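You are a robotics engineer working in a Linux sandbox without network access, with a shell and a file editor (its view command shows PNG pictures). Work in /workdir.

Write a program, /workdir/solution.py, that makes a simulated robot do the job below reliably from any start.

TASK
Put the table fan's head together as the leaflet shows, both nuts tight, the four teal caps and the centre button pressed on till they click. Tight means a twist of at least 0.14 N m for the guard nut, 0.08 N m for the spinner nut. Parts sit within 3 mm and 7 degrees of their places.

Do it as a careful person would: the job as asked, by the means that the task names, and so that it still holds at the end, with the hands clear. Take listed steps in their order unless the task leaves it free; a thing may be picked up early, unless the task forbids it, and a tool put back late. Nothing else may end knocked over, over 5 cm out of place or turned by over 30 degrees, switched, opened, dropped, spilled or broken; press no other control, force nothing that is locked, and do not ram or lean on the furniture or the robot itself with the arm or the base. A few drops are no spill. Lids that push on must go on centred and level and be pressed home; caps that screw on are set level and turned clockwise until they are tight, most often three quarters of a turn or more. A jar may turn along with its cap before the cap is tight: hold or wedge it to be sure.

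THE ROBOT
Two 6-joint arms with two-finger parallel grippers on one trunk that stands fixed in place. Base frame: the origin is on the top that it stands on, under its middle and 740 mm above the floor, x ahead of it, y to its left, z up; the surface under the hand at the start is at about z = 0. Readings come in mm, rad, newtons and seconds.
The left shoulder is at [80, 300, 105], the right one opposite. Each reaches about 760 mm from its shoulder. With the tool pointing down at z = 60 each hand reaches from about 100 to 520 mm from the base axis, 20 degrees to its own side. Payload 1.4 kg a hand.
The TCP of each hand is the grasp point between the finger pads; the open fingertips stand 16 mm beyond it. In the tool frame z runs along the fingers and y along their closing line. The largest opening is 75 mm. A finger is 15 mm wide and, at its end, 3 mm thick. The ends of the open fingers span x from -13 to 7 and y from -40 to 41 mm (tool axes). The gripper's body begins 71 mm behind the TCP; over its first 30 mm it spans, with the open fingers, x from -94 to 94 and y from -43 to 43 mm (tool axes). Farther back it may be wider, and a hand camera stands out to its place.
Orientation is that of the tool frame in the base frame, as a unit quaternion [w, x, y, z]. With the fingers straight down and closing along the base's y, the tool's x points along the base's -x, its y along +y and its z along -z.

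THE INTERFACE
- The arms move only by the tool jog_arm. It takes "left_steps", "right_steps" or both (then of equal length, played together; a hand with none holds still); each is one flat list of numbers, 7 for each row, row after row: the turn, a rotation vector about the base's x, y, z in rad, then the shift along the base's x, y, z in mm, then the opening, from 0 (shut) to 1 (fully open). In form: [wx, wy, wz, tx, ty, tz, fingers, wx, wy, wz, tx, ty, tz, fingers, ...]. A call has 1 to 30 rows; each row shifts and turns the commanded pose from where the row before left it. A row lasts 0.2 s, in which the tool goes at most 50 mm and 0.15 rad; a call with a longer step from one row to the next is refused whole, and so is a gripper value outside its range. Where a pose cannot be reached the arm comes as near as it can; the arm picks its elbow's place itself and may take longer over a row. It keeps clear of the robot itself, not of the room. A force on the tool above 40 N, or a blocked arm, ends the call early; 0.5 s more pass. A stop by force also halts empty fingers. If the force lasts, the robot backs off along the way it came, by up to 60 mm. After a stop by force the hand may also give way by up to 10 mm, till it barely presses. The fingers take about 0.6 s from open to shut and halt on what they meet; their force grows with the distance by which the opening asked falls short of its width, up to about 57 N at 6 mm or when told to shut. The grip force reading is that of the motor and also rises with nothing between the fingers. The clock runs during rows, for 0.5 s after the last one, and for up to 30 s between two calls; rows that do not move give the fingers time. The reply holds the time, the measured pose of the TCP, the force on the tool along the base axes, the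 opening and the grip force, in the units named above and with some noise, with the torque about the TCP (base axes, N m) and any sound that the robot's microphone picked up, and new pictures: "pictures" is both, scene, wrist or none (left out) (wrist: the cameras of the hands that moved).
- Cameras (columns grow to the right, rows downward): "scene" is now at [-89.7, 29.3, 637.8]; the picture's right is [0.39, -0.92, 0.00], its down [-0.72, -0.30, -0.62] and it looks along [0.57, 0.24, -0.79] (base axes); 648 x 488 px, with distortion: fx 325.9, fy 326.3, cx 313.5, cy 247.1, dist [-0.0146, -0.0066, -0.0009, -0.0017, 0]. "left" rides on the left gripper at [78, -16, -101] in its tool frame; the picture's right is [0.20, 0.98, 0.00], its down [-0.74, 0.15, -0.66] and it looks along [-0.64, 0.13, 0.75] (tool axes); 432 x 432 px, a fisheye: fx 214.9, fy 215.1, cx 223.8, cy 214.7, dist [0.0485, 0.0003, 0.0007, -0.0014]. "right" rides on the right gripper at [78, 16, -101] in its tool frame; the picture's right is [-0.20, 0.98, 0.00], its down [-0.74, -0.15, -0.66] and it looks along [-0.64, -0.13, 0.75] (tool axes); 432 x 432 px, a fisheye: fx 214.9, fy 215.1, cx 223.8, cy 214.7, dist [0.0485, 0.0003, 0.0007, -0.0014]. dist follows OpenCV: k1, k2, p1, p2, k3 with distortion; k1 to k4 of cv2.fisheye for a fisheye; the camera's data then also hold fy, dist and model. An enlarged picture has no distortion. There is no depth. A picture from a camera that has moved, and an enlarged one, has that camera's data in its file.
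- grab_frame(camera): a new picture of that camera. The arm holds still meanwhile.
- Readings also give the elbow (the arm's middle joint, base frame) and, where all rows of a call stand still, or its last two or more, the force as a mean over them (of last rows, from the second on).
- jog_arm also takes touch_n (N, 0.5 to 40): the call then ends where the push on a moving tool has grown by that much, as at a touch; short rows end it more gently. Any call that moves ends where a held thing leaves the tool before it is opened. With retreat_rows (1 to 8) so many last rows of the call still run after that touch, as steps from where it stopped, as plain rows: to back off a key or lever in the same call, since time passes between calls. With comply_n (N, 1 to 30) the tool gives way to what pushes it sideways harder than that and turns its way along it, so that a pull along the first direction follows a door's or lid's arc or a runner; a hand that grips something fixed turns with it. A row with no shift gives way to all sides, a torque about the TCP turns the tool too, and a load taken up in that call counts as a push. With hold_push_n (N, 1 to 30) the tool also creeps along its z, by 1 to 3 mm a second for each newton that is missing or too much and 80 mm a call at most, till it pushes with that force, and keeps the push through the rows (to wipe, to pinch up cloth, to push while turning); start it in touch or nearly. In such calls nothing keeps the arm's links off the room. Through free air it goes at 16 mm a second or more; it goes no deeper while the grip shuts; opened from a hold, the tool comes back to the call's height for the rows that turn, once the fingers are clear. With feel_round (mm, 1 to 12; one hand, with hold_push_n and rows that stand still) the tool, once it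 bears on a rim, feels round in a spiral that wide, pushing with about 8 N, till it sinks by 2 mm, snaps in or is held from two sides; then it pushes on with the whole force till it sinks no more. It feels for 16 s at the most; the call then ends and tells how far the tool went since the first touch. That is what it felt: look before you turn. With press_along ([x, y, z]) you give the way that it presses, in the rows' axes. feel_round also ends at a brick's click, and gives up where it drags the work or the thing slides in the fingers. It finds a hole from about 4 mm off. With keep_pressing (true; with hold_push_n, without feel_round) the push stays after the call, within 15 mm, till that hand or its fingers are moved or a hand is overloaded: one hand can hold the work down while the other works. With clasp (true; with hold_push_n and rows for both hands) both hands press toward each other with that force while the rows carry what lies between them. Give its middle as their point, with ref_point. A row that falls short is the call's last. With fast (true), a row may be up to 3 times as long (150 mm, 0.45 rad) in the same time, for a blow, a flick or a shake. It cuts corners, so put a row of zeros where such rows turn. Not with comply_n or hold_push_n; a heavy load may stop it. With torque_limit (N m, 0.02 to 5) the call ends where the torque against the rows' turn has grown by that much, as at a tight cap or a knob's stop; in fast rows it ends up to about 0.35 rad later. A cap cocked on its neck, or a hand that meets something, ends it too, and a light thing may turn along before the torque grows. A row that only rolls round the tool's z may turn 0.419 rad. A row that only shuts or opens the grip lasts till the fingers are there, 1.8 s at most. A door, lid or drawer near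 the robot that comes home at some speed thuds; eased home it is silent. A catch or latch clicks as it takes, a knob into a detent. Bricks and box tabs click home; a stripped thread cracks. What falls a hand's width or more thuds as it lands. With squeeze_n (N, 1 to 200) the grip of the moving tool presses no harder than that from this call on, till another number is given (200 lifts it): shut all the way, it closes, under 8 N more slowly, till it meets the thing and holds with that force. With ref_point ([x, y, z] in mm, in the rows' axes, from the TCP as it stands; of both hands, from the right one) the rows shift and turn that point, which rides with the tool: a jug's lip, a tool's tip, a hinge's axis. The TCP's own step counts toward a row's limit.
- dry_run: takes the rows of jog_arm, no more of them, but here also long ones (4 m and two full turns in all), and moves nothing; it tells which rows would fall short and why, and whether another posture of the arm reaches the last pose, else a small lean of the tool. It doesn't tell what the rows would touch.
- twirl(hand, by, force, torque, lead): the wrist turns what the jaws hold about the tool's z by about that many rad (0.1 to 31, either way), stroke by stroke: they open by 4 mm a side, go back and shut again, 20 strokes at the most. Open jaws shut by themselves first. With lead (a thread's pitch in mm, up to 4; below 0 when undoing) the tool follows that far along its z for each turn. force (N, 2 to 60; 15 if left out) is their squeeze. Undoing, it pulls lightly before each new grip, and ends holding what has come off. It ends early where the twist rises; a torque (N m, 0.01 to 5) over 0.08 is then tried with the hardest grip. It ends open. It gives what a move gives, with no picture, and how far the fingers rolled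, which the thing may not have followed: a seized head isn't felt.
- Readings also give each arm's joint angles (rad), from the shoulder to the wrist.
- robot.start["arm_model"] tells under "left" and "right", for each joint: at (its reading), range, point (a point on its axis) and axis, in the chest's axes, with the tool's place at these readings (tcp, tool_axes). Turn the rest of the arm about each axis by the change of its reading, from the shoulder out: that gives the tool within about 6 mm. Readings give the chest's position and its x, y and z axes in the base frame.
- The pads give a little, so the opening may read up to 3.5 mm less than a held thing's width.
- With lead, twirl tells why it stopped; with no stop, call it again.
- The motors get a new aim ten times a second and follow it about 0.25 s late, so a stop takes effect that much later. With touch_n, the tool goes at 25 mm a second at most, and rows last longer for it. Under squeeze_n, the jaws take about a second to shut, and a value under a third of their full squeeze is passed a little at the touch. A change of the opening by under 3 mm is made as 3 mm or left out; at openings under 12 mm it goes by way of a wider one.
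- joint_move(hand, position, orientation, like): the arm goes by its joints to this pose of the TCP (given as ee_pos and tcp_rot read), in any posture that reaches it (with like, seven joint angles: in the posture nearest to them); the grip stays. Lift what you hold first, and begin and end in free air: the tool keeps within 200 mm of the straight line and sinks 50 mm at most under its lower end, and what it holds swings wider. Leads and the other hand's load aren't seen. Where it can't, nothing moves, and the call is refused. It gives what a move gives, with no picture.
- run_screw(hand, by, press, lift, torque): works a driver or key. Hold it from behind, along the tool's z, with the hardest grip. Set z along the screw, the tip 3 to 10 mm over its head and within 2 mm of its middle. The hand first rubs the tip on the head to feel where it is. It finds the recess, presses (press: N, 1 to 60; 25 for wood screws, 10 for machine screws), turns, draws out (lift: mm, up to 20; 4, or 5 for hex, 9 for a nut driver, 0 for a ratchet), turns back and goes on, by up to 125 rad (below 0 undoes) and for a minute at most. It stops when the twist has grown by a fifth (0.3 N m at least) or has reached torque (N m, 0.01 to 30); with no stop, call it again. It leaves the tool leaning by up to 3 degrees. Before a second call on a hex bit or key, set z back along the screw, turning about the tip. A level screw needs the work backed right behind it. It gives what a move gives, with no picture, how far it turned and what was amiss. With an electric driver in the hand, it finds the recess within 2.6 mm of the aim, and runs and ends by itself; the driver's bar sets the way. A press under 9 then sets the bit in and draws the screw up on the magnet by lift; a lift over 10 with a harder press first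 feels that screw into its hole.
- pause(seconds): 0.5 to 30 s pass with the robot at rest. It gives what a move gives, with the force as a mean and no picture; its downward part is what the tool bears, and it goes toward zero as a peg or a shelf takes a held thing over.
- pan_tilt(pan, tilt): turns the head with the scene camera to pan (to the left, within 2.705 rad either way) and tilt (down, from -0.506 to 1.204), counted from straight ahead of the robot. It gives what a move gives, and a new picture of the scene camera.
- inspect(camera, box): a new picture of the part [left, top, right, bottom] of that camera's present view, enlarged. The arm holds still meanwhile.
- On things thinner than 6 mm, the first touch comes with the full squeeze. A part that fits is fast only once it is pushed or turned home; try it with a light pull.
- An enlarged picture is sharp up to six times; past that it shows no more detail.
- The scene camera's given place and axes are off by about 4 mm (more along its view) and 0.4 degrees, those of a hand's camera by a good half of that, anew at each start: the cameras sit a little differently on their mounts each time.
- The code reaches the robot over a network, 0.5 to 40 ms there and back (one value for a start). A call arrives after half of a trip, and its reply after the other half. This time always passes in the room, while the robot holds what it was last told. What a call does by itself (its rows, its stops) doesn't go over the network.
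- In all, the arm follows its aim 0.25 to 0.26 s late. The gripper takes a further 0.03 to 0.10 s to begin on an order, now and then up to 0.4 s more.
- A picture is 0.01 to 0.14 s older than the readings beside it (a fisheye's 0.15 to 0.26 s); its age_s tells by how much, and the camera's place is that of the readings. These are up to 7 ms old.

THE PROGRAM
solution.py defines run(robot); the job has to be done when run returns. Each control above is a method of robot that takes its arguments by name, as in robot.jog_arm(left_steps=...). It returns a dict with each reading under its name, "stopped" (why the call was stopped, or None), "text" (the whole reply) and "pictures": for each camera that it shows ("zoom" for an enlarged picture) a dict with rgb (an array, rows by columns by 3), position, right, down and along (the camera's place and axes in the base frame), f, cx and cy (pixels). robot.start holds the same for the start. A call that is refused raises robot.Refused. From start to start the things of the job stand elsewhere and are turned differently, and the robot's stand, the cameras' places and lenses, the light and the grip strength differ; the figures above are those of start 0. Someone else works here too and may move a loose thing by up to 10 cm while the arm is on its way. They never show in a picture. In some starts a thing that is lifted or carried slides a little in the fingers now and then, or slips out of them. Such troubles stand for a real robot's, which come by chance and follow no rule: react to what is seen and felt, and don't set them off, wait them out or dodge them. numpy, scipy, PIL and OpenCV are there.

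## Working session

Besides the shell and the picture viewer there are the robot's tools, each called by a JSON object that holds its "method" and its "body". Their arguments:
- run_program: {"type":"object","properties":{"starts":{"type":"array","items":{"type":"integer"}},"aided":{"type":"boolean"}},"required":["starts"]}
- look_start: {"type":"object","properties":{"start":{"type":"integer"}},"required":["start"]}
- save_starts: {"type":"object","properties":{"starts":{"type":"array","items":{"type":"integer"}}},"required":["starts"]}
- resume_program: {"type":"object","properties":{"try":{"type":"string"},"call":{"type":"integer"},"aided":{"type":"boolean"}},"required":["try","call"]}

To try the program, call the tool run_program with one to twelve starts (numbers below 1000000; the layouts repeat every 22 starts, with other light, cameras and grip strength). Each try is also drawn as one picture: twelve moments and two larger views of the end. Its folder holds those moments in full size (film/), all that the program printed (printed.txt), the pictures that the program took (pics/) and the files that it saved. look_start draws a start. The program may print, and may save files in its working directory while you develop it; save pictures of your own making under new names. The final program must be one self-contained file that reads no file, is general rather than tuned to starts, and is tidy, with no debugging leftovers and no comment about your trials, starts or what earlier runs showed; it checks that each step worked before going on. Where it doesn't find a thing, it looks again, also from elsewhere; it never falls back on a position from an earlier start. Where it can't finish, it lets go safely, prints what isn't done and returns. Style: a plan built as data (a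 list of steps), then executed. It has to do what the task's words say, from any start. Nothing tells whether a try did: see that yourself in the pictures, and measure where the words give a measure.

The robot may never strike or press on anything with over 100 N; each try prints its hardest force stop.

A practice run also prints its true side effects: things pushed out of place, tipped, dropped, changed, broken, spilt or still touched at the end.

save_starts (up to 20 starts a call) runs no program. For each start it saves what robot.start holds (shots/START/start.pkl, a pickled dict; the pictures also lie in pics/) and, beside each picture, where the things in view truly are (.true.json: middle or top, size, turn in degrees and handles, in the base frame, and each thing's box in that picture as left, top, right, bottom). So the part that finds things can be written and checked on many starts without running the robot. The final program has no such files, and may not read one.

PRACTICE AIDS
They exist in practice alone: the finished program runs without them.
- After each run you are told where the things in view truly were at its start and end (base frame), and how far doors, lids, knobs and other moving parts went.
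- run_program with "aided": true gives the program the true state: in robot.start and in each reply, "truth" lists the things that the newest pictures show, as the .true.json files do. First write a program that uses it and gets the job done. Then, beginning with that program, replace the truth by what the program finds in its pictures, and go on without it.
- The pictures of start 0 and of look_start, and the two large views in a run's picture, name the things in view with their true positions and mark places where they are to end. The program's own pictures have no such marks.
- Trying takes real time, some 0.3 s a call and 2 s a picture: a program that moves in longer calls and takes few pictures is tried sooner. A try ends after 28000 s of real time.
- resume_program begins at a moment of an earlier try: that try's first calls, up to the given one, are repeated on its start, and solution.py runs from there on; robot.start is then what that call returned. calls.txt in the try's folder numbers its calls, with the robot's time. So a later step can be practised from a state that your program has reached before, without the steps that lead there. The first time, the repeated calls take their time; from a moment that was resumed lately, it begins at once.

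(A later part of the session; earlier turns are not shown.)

```bash
cd /workdir/dev; cat d_parts.py e_arm.py f_hand.py
```

```text
# ---------------------------------------------------------------- the parts, each about the middle of its foot

WHITE, BLACK = (1, 1, 1), (-1, -1, -1)
PIN_CIRCLE = 91.0
PIN_PLACES = [PIN_CIRCLE * heading((k + 0.5) * math.pi / 2) for k in range(4)]
BLADE = np.array([(14.1, -4.9, 3.0), (39.4, -17.5, 1.4), (54.2, -16.5, 2.4), (63.4, -6.4, 4.8), (66.1, 12.7, 8.5),
                  (59.9, 29.9, 12.6), (48.7, 41.0, 15.5), (38.4, 41.7, 16.8), (29.4, 32.2, 15.8), (21.3, 17.8, 13.5),
                  (12.8, 8.6, 11.1)])
BANDS = list(zip((22, 40, 52, 60, 66, 71, 75, 78), (40, 52, 60, 66, 71, 75, 78, 80)))


def dome(radius, hub, depth):
    """How far a guard's wires lie off its rim."""
    return depth * math.sqrt(1 - (max(radius - hub, 0) / (80 - hub)) ** 2)


def housing_mesh():
    body = square([(0, 0), (32, 0), (32, 59)], 11.7, 4) + square([(29.5, 62), (0, 62)], 11.5, 4)
    return Mesh(body, square([(12, 62), (12, 64.5), (0, 64.5)]), lathe([(10, 64.5), (10, 77), (0, 77)]),
                lathe([(3, 77), (3, 114), (2, 115), (0, 115)], 16), square([(44.5, 0), (44.5, 30), (32.3, 30), (32.3, 0)]))


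def rear_guard_mesh():
    rim = lathe([(27, 0), (27, 3)])
    hole = [np.c_[12.4 * ring[:, :2] / np.abs(ring[:, :2]).max(1, keepdims=True), ring[:, 2]] for ring in rim]
    pins = [lathe([(0, 31), (8, 31), (8, 34), (3, 34), (3, 47), (2, 48), (0, 48)], 16, at) for at in PIN_PLACES]
    return Mesh(lathe([(79, 24), (81, 24), (81, 34), (79, 34), (79, 24)], 32), [hole[0], *rim, hole[1], hole[0]], *pins, tone=WHITE)


def front_guard_mesh():
    hub = lathe([(6.2, 33), (22, 33), (22, 41), (21, 42), (7.2, 42), (6.2, 41), (6.2, 33)])
    eyes = [lathe([(3.4, 0), (8, 0), (8, 3), (3.4, 3), (3.4, 0)], 16, at) for at in PIN_PLACES]
    return Mesh(lathe([(79, 0), (81, 0), (81, 10), (79, 10), (79, 0)], 32), hub, *eyes, tone=WHITE)


def propeller_mesh():
    middle, thick = np.tile(BLADE.mean(0), (len(BLADE), 1)), 1.6 * UP
    blades = [[carry(upright((0, 0, 0), k * 120 * DEG), ring) for ring in (middle - thick, BLADE - thick, BLADE, middle)]
              for k in range(3)]
    return Mesh(lathe([(3.2, 0), (15, 0), (15, 19.2), (14.2, 20), (3.2, 20), (3.2, 0)]), *blades, tone=(-1, 0, 1))


def finger_mesh(width):
    """Both fingers in the tool's frame, from sections (z, least and greatest x, inner and outer y)."""
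    sections = [(-58, -95, 8.7, 2.9, 2.9), (-58, -95, 8.7, 2.9, 25), (-28, -40.6, 8.2, 1.4, 13.2), (-12.8, -27.5, 8, 0, 7.2),
                (15, -5.4, 7.5, 0, 2.8), (16, -4, 6.7, 0.1, 2.3), (16, 0, 0, 1, 1)]
    rings = np.array([[(x0, y0, z), (x1, y0, z), (x1, y1, z), (x0, y1, z)] for z, x0, x1, y0, y1 in sections]) + [0, width / 2, 0]
    return Mesh(rings, rings[:, ::-1] * [1, -1, 1], tone=BLACK)


class Kind:
    """A sort of part. Its bulk is a list of upright rings (x, y, inner and outer radius, foot, top); it looks alike
    again after a turn by period."""

    def __init__(self, name, mesh, bulk, period=None):
        self.name, self.mesh, self.bulk, self.period = name, mesh, np.array(bulk, float), period
        self.height = self.bulk[:, 5].max()
        self.radius = (np.hypot(*self.bulk[:, :2].T) + self.bulk[:, 3]).max()


HOUSING = Kind("housing", housing_mesh(),
               [(0, 0, 0, 45, 0, 30), *[(x, y, 0, 15, 0, 30) for x in (-33, 33) for y in (-33, 33)], (0, 0, 0, 41, 0, 62),
                (0, 0, 0, 10, 0, 77), (0, 0, 0, 3, 0, 115)], 90 * DEG)
REAR_GUARD = Kind("rear guard", rear_guard_mesh(),
                  [(0, 0, 0, 27, 0, 3), *[(0, 0, inner, outer, 23 - dome(inner, 27, 22), 25 - dome(outer, 27, 22)) for inner, outer in BANDS],
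                   (0, 0, 79, 81, 24, 34), *[(*at[:2], 0, 8, 30, 34) for at in PIN_PLACES],
                   *[(*at[:2], 0, 3, 34, 48) for at in PIN_PLACES]], 90 * DEG)
FRONT_GUARD = Kind("front guard", front_guard_mesh(),
                   [(0, 0, 0, 22, 33, 42), *[(0, 0, 0, outer, 0, 11 + dome((inner + outer) / 2, 22, 26)) for inner, outer in BANDS],
                    (0, 0, 0, 81, 0, 10), *[(*at[:2], 0, 8, 0, 3) for at in PIN_PLACES]], 90 * DEG)
PROPELLER = Kind("propeller", propeller_mesh(),
                 [(0, 0, 0, 15, 0, 20), *[(*carry(upright((0, 0, 0), k * 120 * DEG), (x, y, 0))[:2], 0, r, 0, top)
                                         for k in range(3) for x, y, r, top in ((45, 25, 18, 17), (48, 0, 19, 10), (22, 5, 11, 13))]],
                 120 * DEG)
GUARD_NUT = Kind("guard nut", Mesh(lobed([(10.6, 0, 0), (19.1, 1.4, 0), (20, 1.4, 0.9), (20, 1.4, 11.1), (19.1, 1.4, 12), (10.6, 0, 12), (10.6, 0, 0)]),
                                   tone=(1, 0.3, 1)), [(0, 0, 10, 20, 0, 12)], 36 * DEG)
SPINNER_NUT = Kind("spinner nut", Mesh(lobed([(0, 0, 0), (13, 1, 0), (13, 1, 8.8), (12.4, 0, 8.81), (12.4, 0, 12.9), (8.4, 0, 17), (0, 0, 17)]),
                                       tone=(1, 0, -1)), [(0, 0, 0, 13, 0, 17)], 36 * DEG)
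SPACER = Kind("spacer", Mesh(lathe([(3.3, 0), (7.5, 0), (7.5, 10), (4.1, 10), (3.3, 9.2), (3.3, 0)]), tone=BLACK), [(0, 0, 0, 7.5, 0, 10)])
CAP = Kind("cap", Mesh(lathe([(0, 0), (7.5, 0), (7.5, 13), (6.5, 14), (0, 14)]), tone=(-1, 0.5, 0.5)), [(0, 0, 0, 7.5, 0, 14)])
BUTTON = Kind("button", Mesh(lathe([(0, 0), (6, 0), (6, 5.4), (17, 5.4), (17, 12), (15, 14), (0, 14)], 32), tone=(1, 0.5, -1)),
              [(0, 0, 0, 17, 0, 14)])


# ---------------------------------------------------------------- the arm

class Arm:
    """The left arm's kinematics as read and as they truly are.

    fix holds what the readings miss: the joints' offsets, their sag under gravity, and the seats of the base and the hand.
    """

    SPREAD = np.r_[[0.05] * 6, [1e-6, 0.003, 0.003, 0.02, 0.02, 1e-6], 40, 40, 25, 0.02, 0.02, 0.15, [3] * 3, [0.008] * 3]
    LINK_MASSES = (0, 1.47, 0.98, 0.47, 0.4, 0.8)
    STIFFNESS = np.array([75, 75, 68, 9.6, 9.6, 9.6])

    def __init__(self, start):
        model = start["arm_model"]["left"]
        chest = pose(start["chest position"], rotation_of(start["chest axes"]))
        self.moving = [k for k, (low, high) in enumerate(model["range"]) if high > low]
        self.home, self.limits = np.array(model["at"])[self.moving], np.array(model["range"])[self.moving]
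        self.pivots = carry(chest, np.array(model["point"])[self.moving])
        self.axes = np.array(model["axis"])[self.moving] @ chest[:3, :3].T
        self.axes /= np.linalg.norm(self.axes, axis=1, keepdims=True)
        self.tool = chest @ pose(model["tcp"], rotation_of(model["tool_axes"]))
        self.twists = np.zeros((6, 4, 4))
        for twist, axis, pivot in zip(self.twists, self.axes, self.pivots):
            twist[:3, :3], twist[:3, 3] = skew(axis), np.cross(pivot, axis)
        self.twists_twice = self.twists @ self.twists
        p = self.pivots
        self.mass_centres = np.array([p[0], (p[1] + p[2]) / 2, (p[2] + p[3]) / 2, (p[3] + p[4]) / 2,
                                      p[5] + 20 * self.axes[5], p[5] - 45 * self.axes[5]])
        self.fix, self.base_seat, self.hand_seat, self.sightings = np.zeros(24), np.eye(4), np.eye(4), []

    def links(self, joints):
        """How each link has moved from its home, and the joints' axes and pivots."""
        angle = (joints - self.home)[:, None, None]
        links = np.eye(4) + np.sin(angle) * self.twists + (1 - np.cos(angle)) * self.twists_twice
        for k in range(1, 6):
            links[k] = links[k - 1] @ links[k]
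        turns = links[:, :3, :3]
        return links, (turns @ self.axes[..., None])[..., 0], (turns @ self.pivots[..., None])[..., 0] + links[:, :3, 3]

    def read_pose(self, joints):
        return self.links(joints)[0][5] @ self.tool

    def loads(self, joints):
        """The torque of gravity about each joint, in N m."""
        links, axes, pivots = self.links(joints)
        centres = (links[:, :3, :3] @ self.mass_centres[..., None])[..., 0] + links[:, :3, 3]
        weights = 9.81e-3 * np.array(self.LINK_MASSES)
        levers = np.cumsum((weights[:, None] * centres)[::-1], 0)[::-1] - np.cumsum(weights[::-1])[::-1, None] * pivots
        return axes[:, 1] * levers[:, 0] - axes[:, 0] * levers[:, 1]

    def bend(self, joints):
        return self.fix[:6] + self.fix[6:12] * self.loads(joints)

    def true_pose(self, joints, read=None):
        """Where the tool truly is; read is its pose reading, which is finer than the joints' own."""
        bent = self.read_pose(joints + self.bend(joints))
        if read is not None:
            bent = bent @ inverse(self.read_pose(joints)) @ read
        return self.base_seat @ bent @ self.hand_seat

    def solve(self, goal, joints, margin=0.0):
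        """The joint readings near the given ones that truly put the tool at the goal, or None."""
        aim = inverse(self.base_seat) @ goal @ inverse(self.hand_seat)
        low, high = self.limits.T
        bend, lever = self.bend(joints), np.array([1, 1, 1, 200, 200, 200])
        for attempt in range(30):
            links, axes, pivots = self.links(joints + bend)
            here = links[5] @ self.tool
            miss = gap(aim, here) * lever
            if miss @ miss < 4e-4:
                bend, before = self.bend(joints), bend
                joints = joints + before - bend
                return joints if self.room(joints) >= margin else None
            slope = np.c_[np.cross(axes, here[:3, 3] - pivots), axes] * lever
            step = np.linalg.solve(slope @ slope.T + (1 + 0.02 * miss @ miss) * np.eye(6), slope @ miss)
            joints, before = np.clip(joints + step * min(1, 0.5 / np.abs(step).max()), low, high), joints
            if attempt > 3 and np.abs(joints - before).max() < 1e-4 * math.sqrt(miss @ miss):
                break
        return None

    def strain(self, joints, point, force):
        """How far the joints' aims must lie beyond them for the tool to push with the force (N) at its point."""
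        links, axes, pivots = self.links(joints)
        return np.cross(axes, (carry(links[5] @ self.tool, point) - pivots) / 1000) @ force / self.STIFFNESS

    def room(self, joints):
        return min((joints - self.limits[:, 0]).min(), (self.limits[:, 1] - joints).min())

    def bearing(self, point):
        return math.atan2(point[1] - self.pivots[0, 1], point[0] - self.pivots[0, 0])

    def learn(self, joints, read, fit, known, axes=range(6)):
        """Refines fix by the sighting of a thing whose pose is known in the given ones of its six axes."""
        axes = list(axes)
        spread = np.linalg.inv(fit.information + np.diag([1e-3] * 3 + [10.0] * 3)) + np.diag([0.5] * 3 + [0.002] * 3) ** 2
        weight = np.linalg.inv(np.linalg.cholesky(spread[np.ix_(axes, axes)])) @ np.eye(6)[axes]
        self.sightings.append((joints, read, inverse(self.true_pose(joints, read)) @ fit.at, known, weight))
        for _ in range(3):
            normal, pull = np.diag(self.SPREAD ** -2.0), -self.fix / self.SPREAD ** 2
            for joints, read, seen, known, weight in self.sightings:
                tool = self.true_pose(joints, read)
                thing = tool @ seen
                _, axes, pivots = self.links(joints + self.bend(joints))
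                axes, pivots = axes @ self.base_seat[:3, :3].T, carry(self.base_seat, pivots)
                by_joint = np.c_[np.cross(axes, thing[:3, 3] - pivots), axes].T
                by_base = seat_slope(np.eye(3), thing[:3, 3] - self.base_seat[:3, 3])
                by_hand = seat_slope(tool[:3, :3], thing[:3, 3] - tool[:3, 3])
                slope = weight @ np.c_[by_joint, by_joint * self.loads(joints), by_base, by_hand]
                miss = weight @ gap(known, thing)
                trust = 1 / (1 + miss @ miss / 25) if len(self.sightings) > 6 else 1.0
                normal, pull = normal + trust * slope.T @ slope, pull + trust * slope.T @ miss
            self.fix = self.fix + np.linalg.solve(normal, pull)
            self.base_seat, self.hand_seat = nudged(np.eye(4), self.fix[12:18]), nudged(np.eye(4), self.fix[18:])


def seat_slope(axes, lever):
    """How a pose at the end of the lever follows small shifts and turns along the axes."""
    return np.block([[axes, -skew(lever) @ axes], [np.zeros((3, 3)), axes]])


# ---------------------------------------------------------------- the hand and its camera

FULL_OPENING = 75.0
STILL = np.zeros(6)


class Trouble(Exception):
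    """A move or a step has not gone as it should."""


def camera_of(picture):
    return pose(picture["position"], rotation_of([picture["right"], picture["down"], picture["along"]]))


class Hand:
    """The left hand, moved and seen in true coordinates.

    aim holds the joint angles that were last commanded, and lag how far they are to lie beyond those that are wanted.
    """

    def __init__(self, robot):
        self.robot, self.arm, self.opening = robot, Arm(robot.start), FULL_OPENING
        self.note(robot.pause(seconds=0.5))
        self.aim, self.lag = self.here(), np.zeros(6)
        self.lens = robot.grab_frame(camera="left")["pictures"]["left"]
        self.mount = inverse(self.read) @ camera_of(self.lens)

    def note(self, reply):
        w, x, y, z = reply["left_tcp_rot"]
        self.read = pose(reply["left_ee_pos"], Rotation.from_quat([x, y, z, w]).as_matrix())
        self.joints = np.array(reply["left_joint angles"])[self.arm.moving]
        self.force, self.moment = np.array(reply.get("left_mean force", reply["left_force"])), np.array(reply["left_moment"])
        self.width, self.stopped, self.reply = reply["left_gripper_width"], reply["stopped"], reply

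    def rest(self):
        """Waits till the arm stands still."""
        stopped = self.stopped
        for _ in range(5):
            before = self.read
            self.note(self.robot.pause(seconds=0.5))
            if np.linalg.norm(gap(self.read, before)[:3]) < 0.8:
                break
        self.stopped = stopped

    @property
    def at(self):
        return self.arm.true_pose(self.joints, self.read)

    @property
    def tip(self):
        return carry(self.at, TIP)

    def here(self):
        """The joint readings, refined by the pose reading."""
        joints = self.arm.solve(self.at, self.joints, -1.0)
        return self.joints if joints is None else joints

    def trim(self, share=1.0):
        """Learns the lag from where the arm has come to rest in free air."""
        self.lag = self.lag + share * (self.aim - self.here() - self.lag)

    def rows(self, path, pace):
        """Rows for jog_arm along a path of joint angles, and the angles after each; the tool goes at most pace mm in a row."""
        rows, stops = [], []
        for start, end in zip(path, path[1:]):
            count = 1
            while np.abs(end - start).max() > 1e-6:
                joints = [start + (end - start) * k / count for k in range(count + 1)]
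                poses = [self.arm.read_pose(angles) for angles in joints]
                steps = np.array([gap(b, a) for a, b in zip(poses, poses[1:])])
                excess = max(np.linalg.norm(steps[:, :3], axis=1).max() / pace, np.linalg.norm(steps[:, 3:], axis=1).max() / 0.145)
                if excess <= 1:
                    rows, stops = rows + list(steps), stops + joints[1:]
                    break
                count = max(count + 1, int(count * excess))
        return rows, stops

    def flat(self, rows):
        return [float(value) for row in rows for value in (*row[3:], *row[:3], self.opening / FULL_OPENING)]

    def drive(self, path, pace=20.0, before=0, after=1, **options):
        """Commands a path of joint angles, with so many still rows before and after it."""
        low, high = self.arm.limits.T
        rows, stops = self.rows([self.aim, *(np.clip(joints + self.lag, low + 0.01, high - 0.01) for joints in path)], pace)
        stops = [self.aim] * before + stops + [stops[-1] if stops else self.aim] * after
        rows = [STILL] * before + rows + [STILL] * after
        for first in range(0, len(rows), 30):
            self.note(self.robot.jog_arm(left_steps=self.flat(rows[first:first + 30]), **options))
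            self.aim = self.here() if self.stopped else stops[:first + 30][-1]
            if self.stopped:
                break

    def chain(self, poses):
        """The joint angles that lead from here through the poses."""
        path = [self.joints]
        for goal in poses:
            path.append(self.arm.solve(goal, path[-1]))
            if path[-1] is None:
                raise Trouble("a pose is out of reach")
        return path[1:]

    def follow(self, poses, pace=20.0, pushes=None, **options):
        """Goes through the poses; at each it pushes down with its one of the pushes (N)."""
        path = self.chain(poses)
        if pushes is not None:
            path = [joints + self.arm.strain(joints, TIP, -push * UP) for joints, push in zip(path, pushes)]
        self.drive(path, pace, **options)

    def glide(self, goal, pace=20.0, **options):
        """Moves along a straight line."""
        self.follow(between(self.at, goal), pace, **options)

    def settle(self, goal, across=0.6, upright=1.2, tries=4):
        """Glides to the goal, in free air, and corrects till the readings are that near to it."""
        for _ in range(tries + 1):
            miss = gap(goal, self.at)
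            if self.stopped or math.hypot(*miss[:2]) < across and abs(miss[2]) < upright and np.linalg.norm(miss[3:]) < DEG:
                break
            self.trim(0.8)
            self.glide(goal, 8.0)

    def set_fingers(self, opening, **options):
        self.opening = min(opening, FULL_OPENING)
        self.drive([], **options)

    def view_of(self, picture):
        view = View(picture, self.at @ self.mount)
        view.joints, view.read = self.joints, self.read
        return view

    def frame(self):
        return self.view_of(self.robot.grab_frame(camera="left")["pictures"]["left"])

    def zoom(self, points, border=4.0):
        """An enlarged view of the points and a border (mm) around them, or None if they are out of sight."""
        wide = View(self.lens, self.at @ self.mount)
        pixels = wide.pixels(points)
        pixels = pixels[wide.shows(pixels)]
        if len(pixels) < 0.3 * len(points):
            return None
        middle = (pixels.min(0) + pixels.max(0)) / 2
        half = max(np.ptp(pixels, axis=0).max() / 2 + border * wide.scale(np.mean(points, 0)), 30)
        box = np.clip(np.r_[middle - half, middle + half], 0, np.tile(wide.size - 1, 2))
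        return self.view_of(self.robot.inspect(camera="left", box=[float(edge) for edge in box])["pictures"]["zoom"])

    def fingers(self):
        return finger_mesh(self.width), self.at


def between(start, goal, length=12.0, angle=0.1):
    """Poses along the straight line from start (left out) to goal."""
    step = gap(goal, start)
    count = math.ceil(max(np.linalg.norm(step[:3]) / length, np.linalg.norm(step[3:]) / angle, 1e-6))
    return [nudged(start, step * k / count) for k in range(1, count + 1)]
```

```bash
cd /workdir/dev; cat g_room.py h_bench.py i_grip.py
```

```text
# ---------------------------------------------------------------- room for the hand

BOARD = 11.0
TIP = np.array([7.5, 0.0, 16.0])


class Part:
    """A thing on the board and where it was last seen."""

    def __init__(self, kind, at):
        self.kind, self.at = kind, at

    @property
    def place(self):
        return self.at[:3, 3]

    @property
    def screen(self):
        return self.kind.mesh, self.at

    @property
    def ball(self):
        return carry(self.at, UP * self.kind.height / 2), math.hypot(self.kind.radius, self.kind.height / 2)

    def rings(self):
        rings = self.kind.bulk.copy()
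        feet = carry(self.at, rings[:, [0, 1, 4]])
        rings[:, 5] += feet[:, 2] - rings[:, 4]
        rings[:, [0, 1, 4]] = feet
        return rings


def rings_of(parts):
    return np.vstack([part.rings() for part in parts] + [[(0, 0, 0, 0, -1e3, -1e3)]])


def clearance(points, rings, enough=30.0):
    """The least distance from the points to the rings, up to enough; it is below 0 inside them."""
    low, high = points.min(0) - enough, points.max(0) + enough
    rings = rings[(rings[:, :2] + rings[:, 3:4] > low[:2]).all(1) & (rings[:, :2] - rings[:, 3:4] < high[:2]).all(1) & (rings[:, 5] > low[2])]
    points = points[points[:, 2] < rings[:, 5].max(initial=-1e3) + enough]
    if not len(points):
        return enough
    off = np.hypot(points[:, :1] - rings[:, 0], points[:, 1:2] - rings[:, 1])
    beside = np.maximum(np.where(rings[:, 2] > 0, rings[:, 2], -1e3) - off, off - rings[:, 3])
    above = np.maximum(rings[:, 4] - points[:, 2:], points[:, 2:] - rings[:, 5])
    return min(enough, np.where((beside > 0) & (above > 0), np.hypot(beside, above), np.maximum(beside, above)).min())


def strewn(corners, pitch):
    """Points over a quad, at most pitch apart."""
    a, b, c, d = corners
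    u, v = (np.linspace(0, 1, 2 + int(max(np.linalg.norm(p), np.linalg.norm(q)) / pitch))
            for p, q in ((b - a, c - d), (d - a, c - b)))
    u, v = (grid.reshape(-1, 1) for grid in np.meshgrid(u, v))
    return (a * (1 - u) + b * u) * (1 - v) + (d * (1 - u) + c * u) * v


def skin(mesh, pitch):
    points = np.vstack([strewn(corners, pitch) for corners in mesh.points[mesh.quads]])
    return points[np.unique(np.rint(points * 2 / pitch), axis=0, return_index=True)[1]]


def block(low, high):
    (x0, y0, z0), (x1, y1, z1) = low, high
    outline = np.array([(x0, y0), (x1, y0), (x1, y1), (x0, y1)], float)
    middle = np.tile(outline.mean(0), (4, 1))
    return [np.c_[ring, np.full(4, z)] for ring, z in ((middle, z0), (outline, z0), (outline, z1), (middle, z1))]


class HandBulk:
    """Points over the hand, in the tool's frame."""

    def __init__(self):
        camera = [carry(pose((84, -18, -110), turn([0, -42 * DEG, 0])), ring) for ring in block((-13, -14, -13), (13, 14, 13))]
        body = Mesh(block((-95, -45, -95), (10, 45, -62)), lathe([(30, -150), (30, -95)], 12, (-44, 0)),
                    lathe([(0, -215), (45, -215), (45, -150)], 12, (-44, 0)), block((-16, -22, -128), (70, 4, -108)), camera)
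        self.body, self.fingers = skin(body, 14.0), skin(finger_mesh(0.02), 7.0)

    def points(self, opening):
        return np.vstack([self.body, self.fingers + np.sign(self.fingers[:, 1:2]) * [0, opening / 2, 0]])


def gripping(point, azimuth, lean):
    """The tool's pose with the lowest corners of its fingertips to both sides of the point."""
    axes = leaning(azimuth, lean)
    return pose(point - axes @ TIP, axes)


def stance_of(tool):
    """The azimuth and the lean of a tool."""
    azimuth = math.atan2(-tool[0, 1], tool[1, 1])
    return azimuth, math.atan2(tool[:3, 2] @ heading(azimuth), -tool[2, 2])


# ---------------------------------------------------------------- looking and moving among the parts

RESTING = (6, 6, 1.5, 0.01, 0.01, 0.3)


class Bench:
    """The hand among the parts."""

    def __init__(self, robot):
        self.robot, self.hand, self.bulk = robot, Hand(robot), HandBulk()
        self.arm, self.parts, self.held, self.in_hand = self.hand.arm, [], None, None

    def others(self, *left_out):
        return [part for part in self.parts if part is not self.held and part not in left_out]

    def moving_points(self):
        points = self.bulk.points(max(self.hand.opening, self.hand.width))
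        if self.held:
            points = np.vstack([points, carry(self.in_hand, skin(self.held.kind.mesh, 9.0))])
        return points

    def room_along(self, path, points, rings):
        """The least clearance of the tool's points, from the rings and the board, on a path of joint readings."""
        least = 30.0
        for start, end in zip(path, path[1:]):
            count = 1 + int(np.abs(end - start) @ [50, 50, 35, 20, 15, 10])
            for k in range(count + 1):
                there = carry(self.arm.true_pose(start + (end - start) * k / count), points)
                least = min(least, clearance(there, rings), there[:, 2].min() - BOARD)
        return least

    def allowed(self, path):
        """Whether the robot agrees to the path of joint readings."""
        stops = [start + (end - start) * k / 4 for start, end in zip(path, path[1:]) for k in range(4)] + [path[-1]]
        poses = [self.arm.read_pose(joints) for joints in stops]
        try:
            text = self.robot.dry_run(left_steps=self.hand.flat([gap(b, a) for a, b in zip(poses, poses[1:])]))["text"]
        except self.robot.Refused:
            return False
        return "fall short" not in text

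    def raised(self, tool, joints, height):
        """Joint readings with the fingertips at least that high, leaning more or drawn back where need be."""
        tip, (azimuth, lean) = carry(tool, TIP), stance_of(tool)
        if tip[2] >= height:
            return joints
        for more, back in ((0, 0), (5, 0), (10, 0), (15, 10), (10, 30), (20, 30), (10, 60), (25, 60), (15, 100)):
            point = np.r_[tip[:2], height] - back * heading(self.arm.bearing(tip))
            found = self.arm.solve(gripping(point, azimuth, lean + more * DEG), joints, 0.02)
            if found is not None:
                return found
        return None

    def rise(self, by):
        """Lifts the empty fingers straight up."""
        hand = self.hand
        path = [self.raised(hand.at, hand.joints, hand.tip[2] + by * share) for share in (0.5, 1.0)]
        hand.drive([joints for joints in path if joints is not None], 10.0, after=0)

    def travel(self, goal):
        """Takes the hand to the goal over whatever stands between."""
        here, there = self.hand.here(), self.arm.solve(goal, self.arm.home)
        if there is None:
            raise Trouble("a pose is out of reach")
        points, rings = self.moving_points(), rings_of(self.others())
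        wanted = min(12.0, *(0.8 * self.room_along([joints, joints], points, rings) for joints in (here, there)))
        for height in (0, 60, 90, 120, 150, 175, 200, 230):
            path = [here, self.raised(self.hand.at, here, height), self.raised(goal, there, height), there]
            if all(joints is not None for joints in path) and self.room_along(path, points, rings) >= wanted and self.allowed(path):
                break
        else:
            raise Trouble("no free way for the hand")
        self.hand.drive(path[1:], 22.0 if self.held else 35.0, after=0)
        if self.hand.stopped:
            raise Trouble(f"the arm was stopped: {self.hand.stopped}")
        self.hand.rest()
        self.hand.trim(0.4)

    def screens(self, part):
        """The fingers and the parts that may hide some of this one from the camera."""
        eye, found = (self.hand.at @ self.hand.mount)[:3, 3], [self.hand.fingers()]
        middle, size = part.ball
        for other in self.parts:
            centre, radius = other.ball
            share = np.clip((centre - eye) @ (middle - eye) / np.sum((middle - eye) ** 2), 0, 1)
            if other is not part and np.linalg.norm(eye + share * (middle - eye) - centre) < radius + share * size:
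                found.append(other.screen)
        return found

    def sight(self, part, reach, sigma=RESTING, turns=(0,), depths=(0,), level=False, view=None):
        """Fits the part to an enlarged picture of where it is expected."""
        mesh = part.kind.mesh
        view = view or self.hand.zoom(carry(part.at, mesh.points), reach + 2)
        if view is None:
            return Fit(part.at, np.zeros((6, 6)), 0.0, 0), None
        guesses = [shifted(part.at, (part.place - view.eye) * depth) @ upright((0, 0, 0), angle) for angle in turns for depth in depths]
        screens = self.screens(part)
        fit = locate(view, mesh, guesses, reach, sigma, screens, level)
        show(view, [(mesh, fit.at)], part.kind.name, fit, screens)
        return fit, view

    def find_fingers(self):
        """Corrects the camera's mount by where the fingers show in its pictures; tells whether they did."""
        hand, mesh, sigma = self.hand, finger_mesh(self.hand.width), (3, 3, 3, 1e-5, 1e-5, 1e-5)
        tips = [carry(hand.at, [(x, side * (hand.width / 2 + 3), z) for x in (-20, 7) for z in (-20, 16)]) for side in (-1, 1)]
        both, *each = [hand.zoom(points) for points in (np.vstack(tips), *tips)]
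        fit = locate(both, mesh, [shifted(hand.at, (hand.at[:3, 3] - both.eye) * k) for k in (0, -0.02, 0.02)], 6, sigma)
        fit = refine(each, mesh, fit.at, hand.at, sigma, reaches=(8, 6, 4, 3))
        for view in each: show(view, [(mesh, fit.at)], "fingers", fit)
        if fit.quality > 0.35:
            hand.mount = inverse(fit.at) @ both.camera
        return fit.quality > 0.35

    def calibrate(self, housing):
        """Learns the arm's errors from the housing, seen in several postures."""
        out = heading(self.arm.bearing(housing.place))
        for number, (along, beside, height, swing, lean) in enumerate(CALIBRATION_STANCES):
            point = housing.place + along * out + beside * np.cross(UP, out) + height * UP
            self.travel(gripping(point, self.arm.bearing(point) + swing * DEG, lean * DEG))
            first = len(self.arm.sightings) < 3
            if not self.arm.sightings:
                self.find_fingers()
            fit, view = self.sight(housing, 36 if not self.arm.sightings else 16 if first else 6, (10, 10, 10, 0.1, 0.1, 0.1),
                                   depths=(0, -0.03, 0.03, -0.06, 0.06) if first else (0,))
            if fit.quality > 0.45:
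                self.arm.learn(view.joints, view.read, fit, housing.at)


CALIBRATION_STANCES = [(-110, 100, 165, 0, 25), (-10, 0, 160, 0, 35), (0, 0, 145, 40, 35), (0, 0, 145, -40, 35), (0, 0, 180, 0, 50),
                       (-45, 0, 130, 0, 18), (65, -15, 170, 15, 45), (-75, 40, 100, -30, 25), (-60, -50, 130, 35, 28)]


# ---------------------------------------------------------------- taking and setting parts

HELD = (1.5, 1.5, 1.5, 0.04, 0.04, 0.04)


class Grip:
    """Where the fingertips take a part (one of the points, in its frame), how wide it is there, and the best lean."""

    def __init__(self, points, width, lean, squeeze, spare=14.0):
        self.points, self.width, self.lean, self.squeeze = np.array(points, float), width, lean * DEG, squeeze
        self.opening = width + spare


GRIPS = {
    REAR_GUARD: Grip([at + 35.5 * UP for at in PIN_PLACES], 6, 40, 200, 22),
    GUARD_NUT: Grip([(0, 0, 3.5)], 39, 30, 30),
    SPACER: Grip([(0, 0, 3)], 15, 30, 25),
    PROPELLER: Grip([(0, 0, 13)], 30, 32, 40),
    SPINNER_NUT: Grip([(0, 0, 3)], 25, 30, 30),
    FRONT_GUARD: Grip([(0, 0, 37.5)], 44, 33, 40),
    CAP: Grip([(0, 0, 6)], 15, 33, 25, 11),
    BUTTON: Grip([(0, 0, 7)], 34, 33, 25),
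}


class Seat:
    """Where a part belongs on its host, how far above that it is brought in, and the turn after which it fits again."""

    def __init__(self, host, place, rise, period=None):
        self.host, self.local, self.rise, self.period = host, pose(place), rise, period

    @property
    def at(self):
        return self.host.at @ self.local


class Handler(Bench):
    """Takes parts and brings them to their seats."""

    def merit(self, tool, rise, points, rings, least=3.0):
        """How well the tool can stand here and rise; None if it cannot."""
        merit = 0.0
        for height in (rise, 0):
            joints = self.arm.solve(shifted(tool, height * UP), self.arm.home, 0.03)
            if joints is None:
                return None
            merit += 10 * min(self.arm.room(joints), 0.25)
        there, rings = carry(tool, points), rings[rings[:, 5] > carry(tool, TIP)[2] - 1]
        low = there[np.linalg.norm(there - carry(tool, TIP), axis=1) > 60, 2].min() - BOARD
        room = min(low, *(clearance(there + height * UP, rings, 12) for height in (0, 15, 30, 50, 75)))
        swing = wrap(stance_of(tool)[0] - self.arm.bearing(tool[:3, 3]))
        return merit + room - 1.5 * abs(swing) if room > least else None

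    def set_ways(self, kind, in_hand, seat, rings):
        """The tool's poses that put a part on its seat, the best first, each with its merit."""
        if seat.period:
            turns = np.arange(0, 2 * math.pi - 0.01, seat.period)
        else:
            tool = seat.at @ inverse(in_hand)
            turns = self.arm.bearing(seat.at[:3, 3]) - stance_of(tool)[0] + np.arange(-60, 61, 15) * DEG
        points, rings = self.bulk.points(GRIPS[kind].opening), rings[rings[:, 5] > seat.at[2, 3] + 2]
        tools = [seat.at @ upright((0, 0, 0), angle) @ inverse(in_hand) for angle in turns]
        ways = [(self.merit(tool, seat.rise, points, rings, -2.0), tool) for tool in tools]
        return sorted((way for way in ways if way[0] is not None), key=lambda way: -way[0])

    def take_ways(self, part, seat, rings):
        """The tool's poses that take a part so that it can be put on the seat, the best first, each with its merit."""
        grip, ways = GRIPS[part.kind], []
        points, seat_rings = self.bulk.points(grip.opening), rings_of(self.others(part))
        for lean in grip.lean + np.array([0, 4, 8, 12, 16, 19, 22, 25]) * DEG:
            onward = None
            for point in carry(part.at, grip.points):
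                for swing in np.arange(-75, 76, 15) * DEG:
                    tool = gripping(point, self.arm.bearing(point) + swing, lean)
                    merit = self.merit(tool, 15, points, rings)
                    if merit is None:
                        continue
                    if onward is None or seat.period:
                        onward = self.set_ways(part.kind, inverse(tool) @ part.at, seat, seat_rings)
                    if onward:
                        ways.append((merit + onward[0][0] - 0.3 * (lean - grip.lean) / DEG, tool))
        return sorted(ways, key=lambda way: -way[0])

    def take(self, part, seat):
        """Takes the part and lifts it off the board."""
        hand, grip = self.hand, GRIPS[part.kind]
        for merit, tool in self.take_ways(part, seat, rings_of(self.others(part)))[:12]:
            low = self.arm.solve(tool, self.arm.home)
            if self.allowed([hand.here(), self.raised(tool, low, 100), low]):
                break
        else:
            raise Trouble(f"no way to take the {part.kind.name}")
        say('take', part.kind.name, f'merit {merit:.1f}', np.array(stance_of(tool)) / DEG)
        point, stance = carry(inverse(part.at) @ tool, TIP), stance_of(tool)
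        hand.opening = grip.opening
        self.travel(self.arm.true_pose(self.raised(tool, low, carry(tool, TIP)[2] + 32)))
        for reach, rise in ((10, 15), (3, 0)):
            fit, view = self.sight(part, reach, level=True)
            say(' seen', f'{fit.quality:.2f}', gap(fit.at, part.at) * K6)
            if fit.quality < 0.4:
                raise Trouble(f"the {part.kind.name} is not where it was")
            part.at = upright(fit.at[:3, 3], yaw_of(fit.at))
            hand.settle(gripping(carry(part.at, point) + rise * UP, *stance), 0.7 if rise == 0 else 2.0, 1.0 if rise == 0 else 3.0)
        state(self, ' down')
        hand.set_fingers(0, squeeze_n=grip.squeeze)
        state(self, ' shut')
        self.held, self.in_hand = part, inverse(hand.at) @ part.at
        hand.glide(shifted(hand.at, 15 * UP), 6.0)
        state(self, ' lifted')
        self.check_hold()

    def check_hold(self, reach=3.0):
        """Finds how the held part sits in the fingers."""
        part = self.held
        part.at = self.hand.at @ self.in_hand
        fit, view = self.sight(part, reach, HELD)
        say(' held', f'{fit.quality:.2f}', gap(fit.at, part.at) * K6)
        if fit.quality > 0.35:
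            part.at, self.in_hand = fit.at, inverse(view.camera @ inverse(self.hand.mount)) @ fit.at
        return fit, view

    def seen_seat(self, seat, close):
        """The seat's pose as it shows from here, in a picture of its host and in the close one."""
        host, sigma = seat.host, (1.5, 1.5, 1.5, 0.01, 0.01, 0.02)
        fit, view = self.sight(host, 3, sigma)
        if fit.quality < 0.35:
            return seat.at
        fit = refine([view, close], host.kind.mesh, fit.at, host.at, sigma, self.screens(host), (3, 2))
        say(' host', f'{fit.quality:.2f}', gap(fit.at, host.at) * K6)
        return fit.at @ seat.local

    def line_up(self, seat, angle, rise, within=0.7, tries=4):
        """Brings the held part, turned by the angle, over its seat by sight; gives its pose on the seat."""
        for attempt in range(tries + 1):
            fit, close = self.check_hold()
            home = self.seen_seat(seat, close) @ upright((0, 0, 0), angle)
            if not seat.period:
                home = home @ upright((0, 0, 0), yaw_of(inverse(home) @ self.held.at))
            miss = gap(home @ pose(rise * UP), self.held.at)
            say(' miss', miss * K6)
            if attempt == tries or math.hypot(*miss[:2]) < within and abs(miss[2]) < 2.5 and np.linalg.norm(miss[3:]) < 1.5 * DEG:
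                return home
            self.hand.settle(home @ pose(rise * UP) @ inverse(self.in_hand), 0.6 * within, 2.0, 3)

    def bring(self, seat):
        """Carries the held part to above its seat; gives the angle at which it is to go on."""
        ways = self.set_ways(self.held.kind, self.in_hand, seat, rings_of(self.others()))
        if not ways:
            raise Trouble(f"no way to set the {self.held.kind.name}")
        self.travel(shifted(ways[0][1], seat.rise * UP))
        return yaw_of(inverse(seat.at) @ ways[0][1] @ self.in_hand)

    def release(self):
        """Opens the fingers and lifts them off."""
        part, hand = self.held, self.hand
        part.at = hand.at @ self.in_hand
        hand.set_fingers(GRIPS[part.kind].opening)
        self.held = None
        state(self, ' open')
        self.rise(22)
```

```bash
cd /workdir/dev; cat x_debug.py x2.py x3.py tools.py mont.py; ls ../runs; ls ../runs/030_start0 ../runs/024_start0
```

```text
import os, pickle, time
np.set_printoptions(formatter={'float': lambda v: f'{v:.2f}'}, linewidth=200)
K6 = np.array([1, 1, 1, 1 / DEG, 1 / DEG, 1 / DEG])
SHOWN = [0]
def say(*a): print(*a)
def show(view, items, name, fit=None, screens=()):
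    os.makedirs('dbg', exist_ok=True); SHOWN[0] += 1; k = 1.5
    im = cv2.resize((255 * (view.rgb[..., ::-1] / 255.) ** 0.75).astype(np.uint8), None, fx=k, fy=k, interpolation=cv2.INTER_CUBIC)
    for (mesh, at), col in zip(items, [(0, 0, 255), (0, 255, 255), (255, 0, 255), (255, 255, 0)] * 9):
        c = Contour(view, mesh, at, screens, 5.0)
        for u in (c.pixels + 0.5) * k - 0.5: cv2.circle(im, tuple(np.rint(u * 16).astype(int)), 13, col, -1, cv2.LINE_AA, 4)
    cv2.putText(im, f'{SHOWN[0]} {name} ' + (f'q{fit.quality:.2f} n{fit.count}' if fit else ''), (4, 18), 0, 0.6, (255, 255, 0), 2)
    cv2.imwrite(f'dbg/{SHOWN[0]:03d}.jpg', im, [1, 88])
    pickle.dump(dict(rgb=view.rgb, camera=view.camera, focal=view.focal, middle=view.middle, fisheye=view.fisheye, name=name, ats=[a for _, a in items], screens=[a for _, a in screens]), open(f'dbg/{SHOWN[0]:03d}.pkl', 'wb'))
SPENT = {}; T0 = time.time()
def spent(): print('spent', {k: (n, round(t)) for k, (n, t) in SPENT.items()}, round(time.time() - T0), 'cpu', round(time.process_time()))
class Counter:
    def __init__(s, robot, n=0): s.r, s.n, s.start, s.Refused = robot, n, robot.start, robot.Refused
    def __getattr__(s, k):
        f = getattr(s.r, k)
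        def g(**kw):
            s.n += 1; t = time.time(); r = f(**kw); e = SPENT.setdefault(k, [0, 0.]); e[0] += 1; e[1] += time.time() - t
            if k == 'jog_arm' and any(l[:4] not in ('left', 'righ', 'ches', 'head', '') and l[:2] != 't:' for l in r['text'].split('\n')): print('   >>', [l for l in r['text'].split('\n') if l[:4] not in ('left', 'righ', 'ches', 'head') and l[:2] != 't:'])
            return r
        return g
KINDS = {'fan housing': HOUSING, 'rear guard': REAR_GUARD, 'front guard': FRONT_GUARD, 'fan propeller': PROPELLER, 'guard nut': GUARD_NUT,
         'spinner nut': SPINNER_NUT, 'shaft spacer': SPACER, 'guard cap': CAP, 'centre button': BUTTON}
def true_parts(truth):
    return [Part(KINDS[t['name']], upright(t['centre'][:2] + [t['foot_top_z'][0]], t['yaw'] * DEG)) for t in truth if t['name'] in KINDS]
import sys, types, glob
def _module():
    m = types.ModuleType(__name__); m.__dict__.update(globals()); sys.modules[__name__] = m
class _P(pickle.Pickler):
    def persistent_id(s, o):
        if isinstance(o, Kind): return ('kind', o.name)
        if isinstance(o, Counter): return ('robot', '')
class _U(pickle.Unpickler):
    def find_class(s, m, n):
        return globals()[n] if m in ('<run_path>', '__main__') else super().find_class(m, n)
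    def persistent_load(s, p):
        return s.robot if p[0] == 'robot' else {k.name: k for k in globals().values() if isinstance(k, Kind)}[p[1]]
def checkpoint(b, name):
    _module(); _P(open(f'ck_{name}.pkl', 'wb')).dump((b, b.robot.n)); print('checkpoint', name, b.robot.n)
def restore(robot, run, name):
    _module(); u = _U(open(glob.glob(f'/workdir/runs/{run}*/ck_{name}.pkl')[0], 'rb')); u.robot = Counter(robot)
    b, u.robot.n = u.load()
    if not hasattr(b.hand, 'aim'): b.hand.aim, b.hand.lag = b.hand.here(), np.zeros(6)
    if 'left_ee_pos' in robot.start: print('resume', np.array(robot.start['left_ee_pos']) - b.hand.read[:3, 3])
    return b
def state(b, tag=''):
    h = b.hand; az, ln = stance_of(h.at)
    print(f'{tag} t{h.reply["t"]:.0f} tip', carry(h.at, TIP), f'az{az / DEG:.1f} lean{ln / DEG:.1f} w{h.width} g{h.reply["left_gripper_force"]}', 'F', h.force, 'M', h.moment, h.stopped or '', h.reply.get('sound') or '')

import atexit; atexit.register(spent)
def run(robot):
    robot = Counter(robot); b = Handler(robot); h = b.hand
    b.parts = true_parts(robot.start['truth']); P = {p.kind.name: p for p in b.parts}; H = P['housing']; G = P['rear guard']; N = P['guard nut']
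    b.calibrate(H); print('mount', h.read_mount[:3, 3], h.mount[:3, 3]); print(b.arm.fix[:12] / DEG, b.arm.fix[12:] * np.tile(K6, 2))
    checkpoint(b, 'cal')
    seat = Seat(H, (440 - 510, 262 - 100, 0) * np.array([-1, -1, 1]), 15)
    b.take(N, seat); a = b.bring(seat); h.settle(seat.at @ upright((0, 0, -0.5), a) @ inverse(b.in_hand)); b.check_hold(); b.release()
    fit, v = b.sight(N, 4); say('nut', fit.quality, gap(fit.at, seat.at) * K6); N.at = fit.at
    checkpoint(b, 'relay')
    seat = Seat(H, 62 * UP, 60, 90 * DEG)
    b.take(G, seat); a = b.bring(seat)
    b.line_up(seat, a, 60, 2.0); h.glide(shifted(h.at, -38 * UP), 8); home = b.line_up(seat, a, 20, 1.0); h.glide(shifted(h.at, -14 * UP), 4); home = b.line_up(seat, a, 6, 0.4)
    checkpoint(b, 'rear_hover')
    h.glide(shifted(home @ inverse(b.in_hand), -2 * UP), 2); state(b, 'down'); b.line_up(seat, a, 0, tries=0)
    checkpoint(b, 'rear_down')
    b.release()
    fit, v = b.sight(G, 3, HELD); say('guard', fit.quality, gap(fit.at, b.seen_seat(seat, v) @ upright((0, 0, 0), a)) * K6); G.at = fit.at
    checkpoint(b, 'rear_done')
def insert(b, seat, entry, push=3.0):
    h = b.hand; part = b.held
    a = b.bring(seat); home = b.line_up(seat, a, entry + 5)
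    checkpoint(b, part.kind.name.split()[0] + '_hover')
    tool = lambda rise: home @ pose(rise * UP) @ inverse(b.in_hand)
    h.trim(); h.follow([tool(entry - 2)] * 2, 4, [0, push]); state(b, 'entry'); print(' rise', (h.at @ b.in_hand)[2, 3] - home[2, 3]); b.line_up(seat, a, 0, tries=0)
    return a, home
def look(b, part, seat):
    fit, v = b.sight(part, 3, HELD); say(part.kind.name, f'{fit.quality:.2f}', gap(fit.at, b.seen_seat(seat, v)) * K6)
    part.at = seat.host.at @ upright(seat.local[:3, 3], yaw_of(inverse(seat.host.at) @ fit.at))
def run(robot):
    b = restore(robot, '029', 'cap_on'); h = b.hand; robot = b.robot; arm = b.arm
    P = {p.kind.name: p for p in b.parts}; H = P['housing']; G = P['rear guard']; N = P['spinner nut']; F = P['front guard']
    cap = b.held; a = 0
    seat = Seat(G, max(PIN_PLACES, key=lambda at: -carry(G.at, at)[0] + carry(G.at, at)[1]) + 37 * UP, 20)
    tool = shifted(h.at, -7 * UP)
    for push in (5, 8, 11, 14, 17, 20, 24):
        h.follow([tool], 6, [push], after=3); state(b, f'push{push}'); b.line_up(seat, a, 0, tries=0)
        if push == 24: break
    b.line_up(seat, a, 0, tries=0)
    h.follow([h.at], 10); b.release(); look(b, cap, seat); checkpoint(b, 'cap')
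import sys,json,glob,pickle,os
def _load(*names):
    for n in names: exec(compile(open(f'/workdir/dev/{n}.py').read(),n+'.py','exec'),globals())
_load('a_geom','b_mesh','c_view','d_parts','e_arm','f_hand')
np.set_printoptions(precision=2,suppress=True,linewidth=170)
def load_view(path):
    c=json.load(open(path[:-4]+'.json')); c['rgb']=cv2.imread(path)[...,::-1].copy()
    R=Rotation.from_matrix(np.array([c['right'],c['down'],c['along']]).T).as_matrix()
    v=View(c,pose(c['position'],R)); v.name=os.path.basename(path)[:-4]; return v
def draw(view,items,k=2,screens=(),gain=1.3):
    im=cv2.resize(np.clip(view.rgb[...,::-1]*gain,0,255).astype(np.uint8),None,fx=k,fy=k,interpolation=cv2.INTER_CUBIC)
    for (mesh,at),col in zip(items,[(0,0,255),(0,255,255),(255,0,255),(255,255,0)]*9):
        c=Contour(view,mesh,at,screens,4.0)
        for u in (c.pixels+0.5)*k-0.5: cv2.circle(im,tuple(np.rint(u*16).astype(int)),14,col,-1,cv2.LINE_AA,4)
    cv2.putText(im,getattr(view,'name',''),(4,16),0,0.55,(255,255,0),1)
    return im
def sheet(ims,cols,path='/workdir/pics/m.png'):
    h=max(i.shape[0] for i in ims); w=max(i.shape[1] for i in ims)
    W=np.zeros((h*((len(ims)+cols-1)//cols),w*cols,3),np.uint8)
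    for i,im in enumerate(ims): W[(i//cols)*h:(i//cols)*h+im.shape[0],(i%cols)*w:(i%cols)*w+im.shape[1]]=im
    cv2.imwrite(path,W)
def dimfit(views,ats,build,P,free,reaches=(8,6,4,3,2,2),sig=None):
    """joint fit of per-view poses and shape parameters"""
    P=dict(P); ats=list(ats); P0=dict(P); nf=len(free)
    for reach in reaches:
        mesh=build(P); F=[]
        for v,at in zip(views,ats):
            c=Contour(v,mesh,at,(),3.0); off,cl=nearest_edges(v,c,reach); F.append((c,(c.pixels*c.normals).sum(1)+off,cl))
        def miss(mesh,ats):
            out=[]
            for v,at,(c,aim,cl) in zip(views,ats,F):
                a,b=mesh.points[c.ends[:,0]],mesh.points[c.ends[:,1]]
                out.append((v.pixels(carry(at,a+(b-a)*c.share[:,None]))*c.normals).sum(1)-aim)
            return np.concatenate(out)
        cl=np.concatenate([f[2] for f in F]); m=miss(mesh,ats); J=[]
        for k in free:
            Q=dict(P);Q[k]+=1e-2; J.append((miss(build(Q),ats)-m)/1e-2)
        for i in range(len(ats)):
            for d in np.diag([1e-2]*3+[1e-4]*3):
                A=list(ats);A[i]=nudged(A[i],d); J.append((miss(mesh,A)-m)/d.max())
        J=np.stack(J,1); x=np.zeros(J.shape[1]); S=np.r_[np.full(nf,1.0),np.tile(sig if sig is not None else [.01]*3+[100]*3,len(ats))]
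        for wd in (1,.7,.5,.4):
            r=m+J@x; w=cl/(1+(r/(wd*reach))**2)**2; H=J.T@(J*w[:,None])+np.diag(S); x-=np.linalg.solve(H,J.T@(w*r)+S*x)
        for k,d in zip(free,x): P[k]+=d
        ats=[nudged(a,x[nf+6*i:nf+6*i+6]) for i,a in enumerate(ats)]
    r=m+J@x; sd=np.sqrt(np.diag(np.linalg.inv(H)))
    print('q',np.mean((cl>.25)&(abs(r)<1.2)).round(2),{k:f'{P[k]:.2f}±{s:.2f}' for k,s in zip(free,sd)})
    return P,ats
def as_view(c):
    R=Rotation.from_matrix(np.array([c['right'],c['down'],c['along']]).T).as_matrix()
    return View(c,pose(c['position'],R))
def dbg_view(path):
    d=pickle.load(open(path,'rb'))
    v=View(dict(rgb=d['rgb'],f=d['focal'][0],fy=d['focal'][1],cx=d['middle'][0],cy=d['middle'][1],model='fisheye' if d['fisheye'] else '',dist=d['fisheye']),d['camera'])
    v.name=os.path.basename(path)[:-4]+' '+d['name']; v.d=d; return v
import sys,glob
from PIL import Image,ImageDraw
# usage: mont.py cols scale files...
cols=int(sys.argv[1]); sc=float(sys.argv[2]); fs=sys.argv[3:]
ims=[Image.open(f).convert('RGB') for f in fs]
ims=[i.resize((int(i.width*sc),int(i.height*sc)),Image.LANCZOS) for i in ims]
w=max(i.width for i in ims);h=max(i.height for i in ims)
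W=Image.new('RGB',(w*cols,h*((len(ims)+cols-1)//cols)))
for i,im in enumerate(ims):
    ImageDraw.Draw(im).text((3,3),fs[i].split('/')[-1][:-4],fill=(255,255,0)); W.paste(im,((i%cols)*w,(i//cols)*h))
W.save('/workdir/pics/m.png'); print(W.size)
002_start1
003_start0
004_start0
005_start18
006_start18
007_start18
008_start2
008_start7
009_start18
010_start18
011_start0
012_start0
013_start0
014_start0
015_start0
016_start0
017_start0
018_start0
019_start0
020_start0
021_start0
022_start0
023_start0
024_start0
025_start0
026_start0
027_start0
028_start0
029_start0
030_start0
../runs/024_start0:
calls.txt
ck_propeller.pkl
ck_propeller_hover.pkl
ck_spacer.pkl
ck_spacer_hover.pkl
ck_spinner_hover.pkl
ck_spinner_on.pkl
dbg
film
film.png
pics
printed.txt
solution.py

../runs/030_start0:
calls.txt
ck_cap.pkl
dbg
film
film.png
pics
printed.txt
solution.py
```

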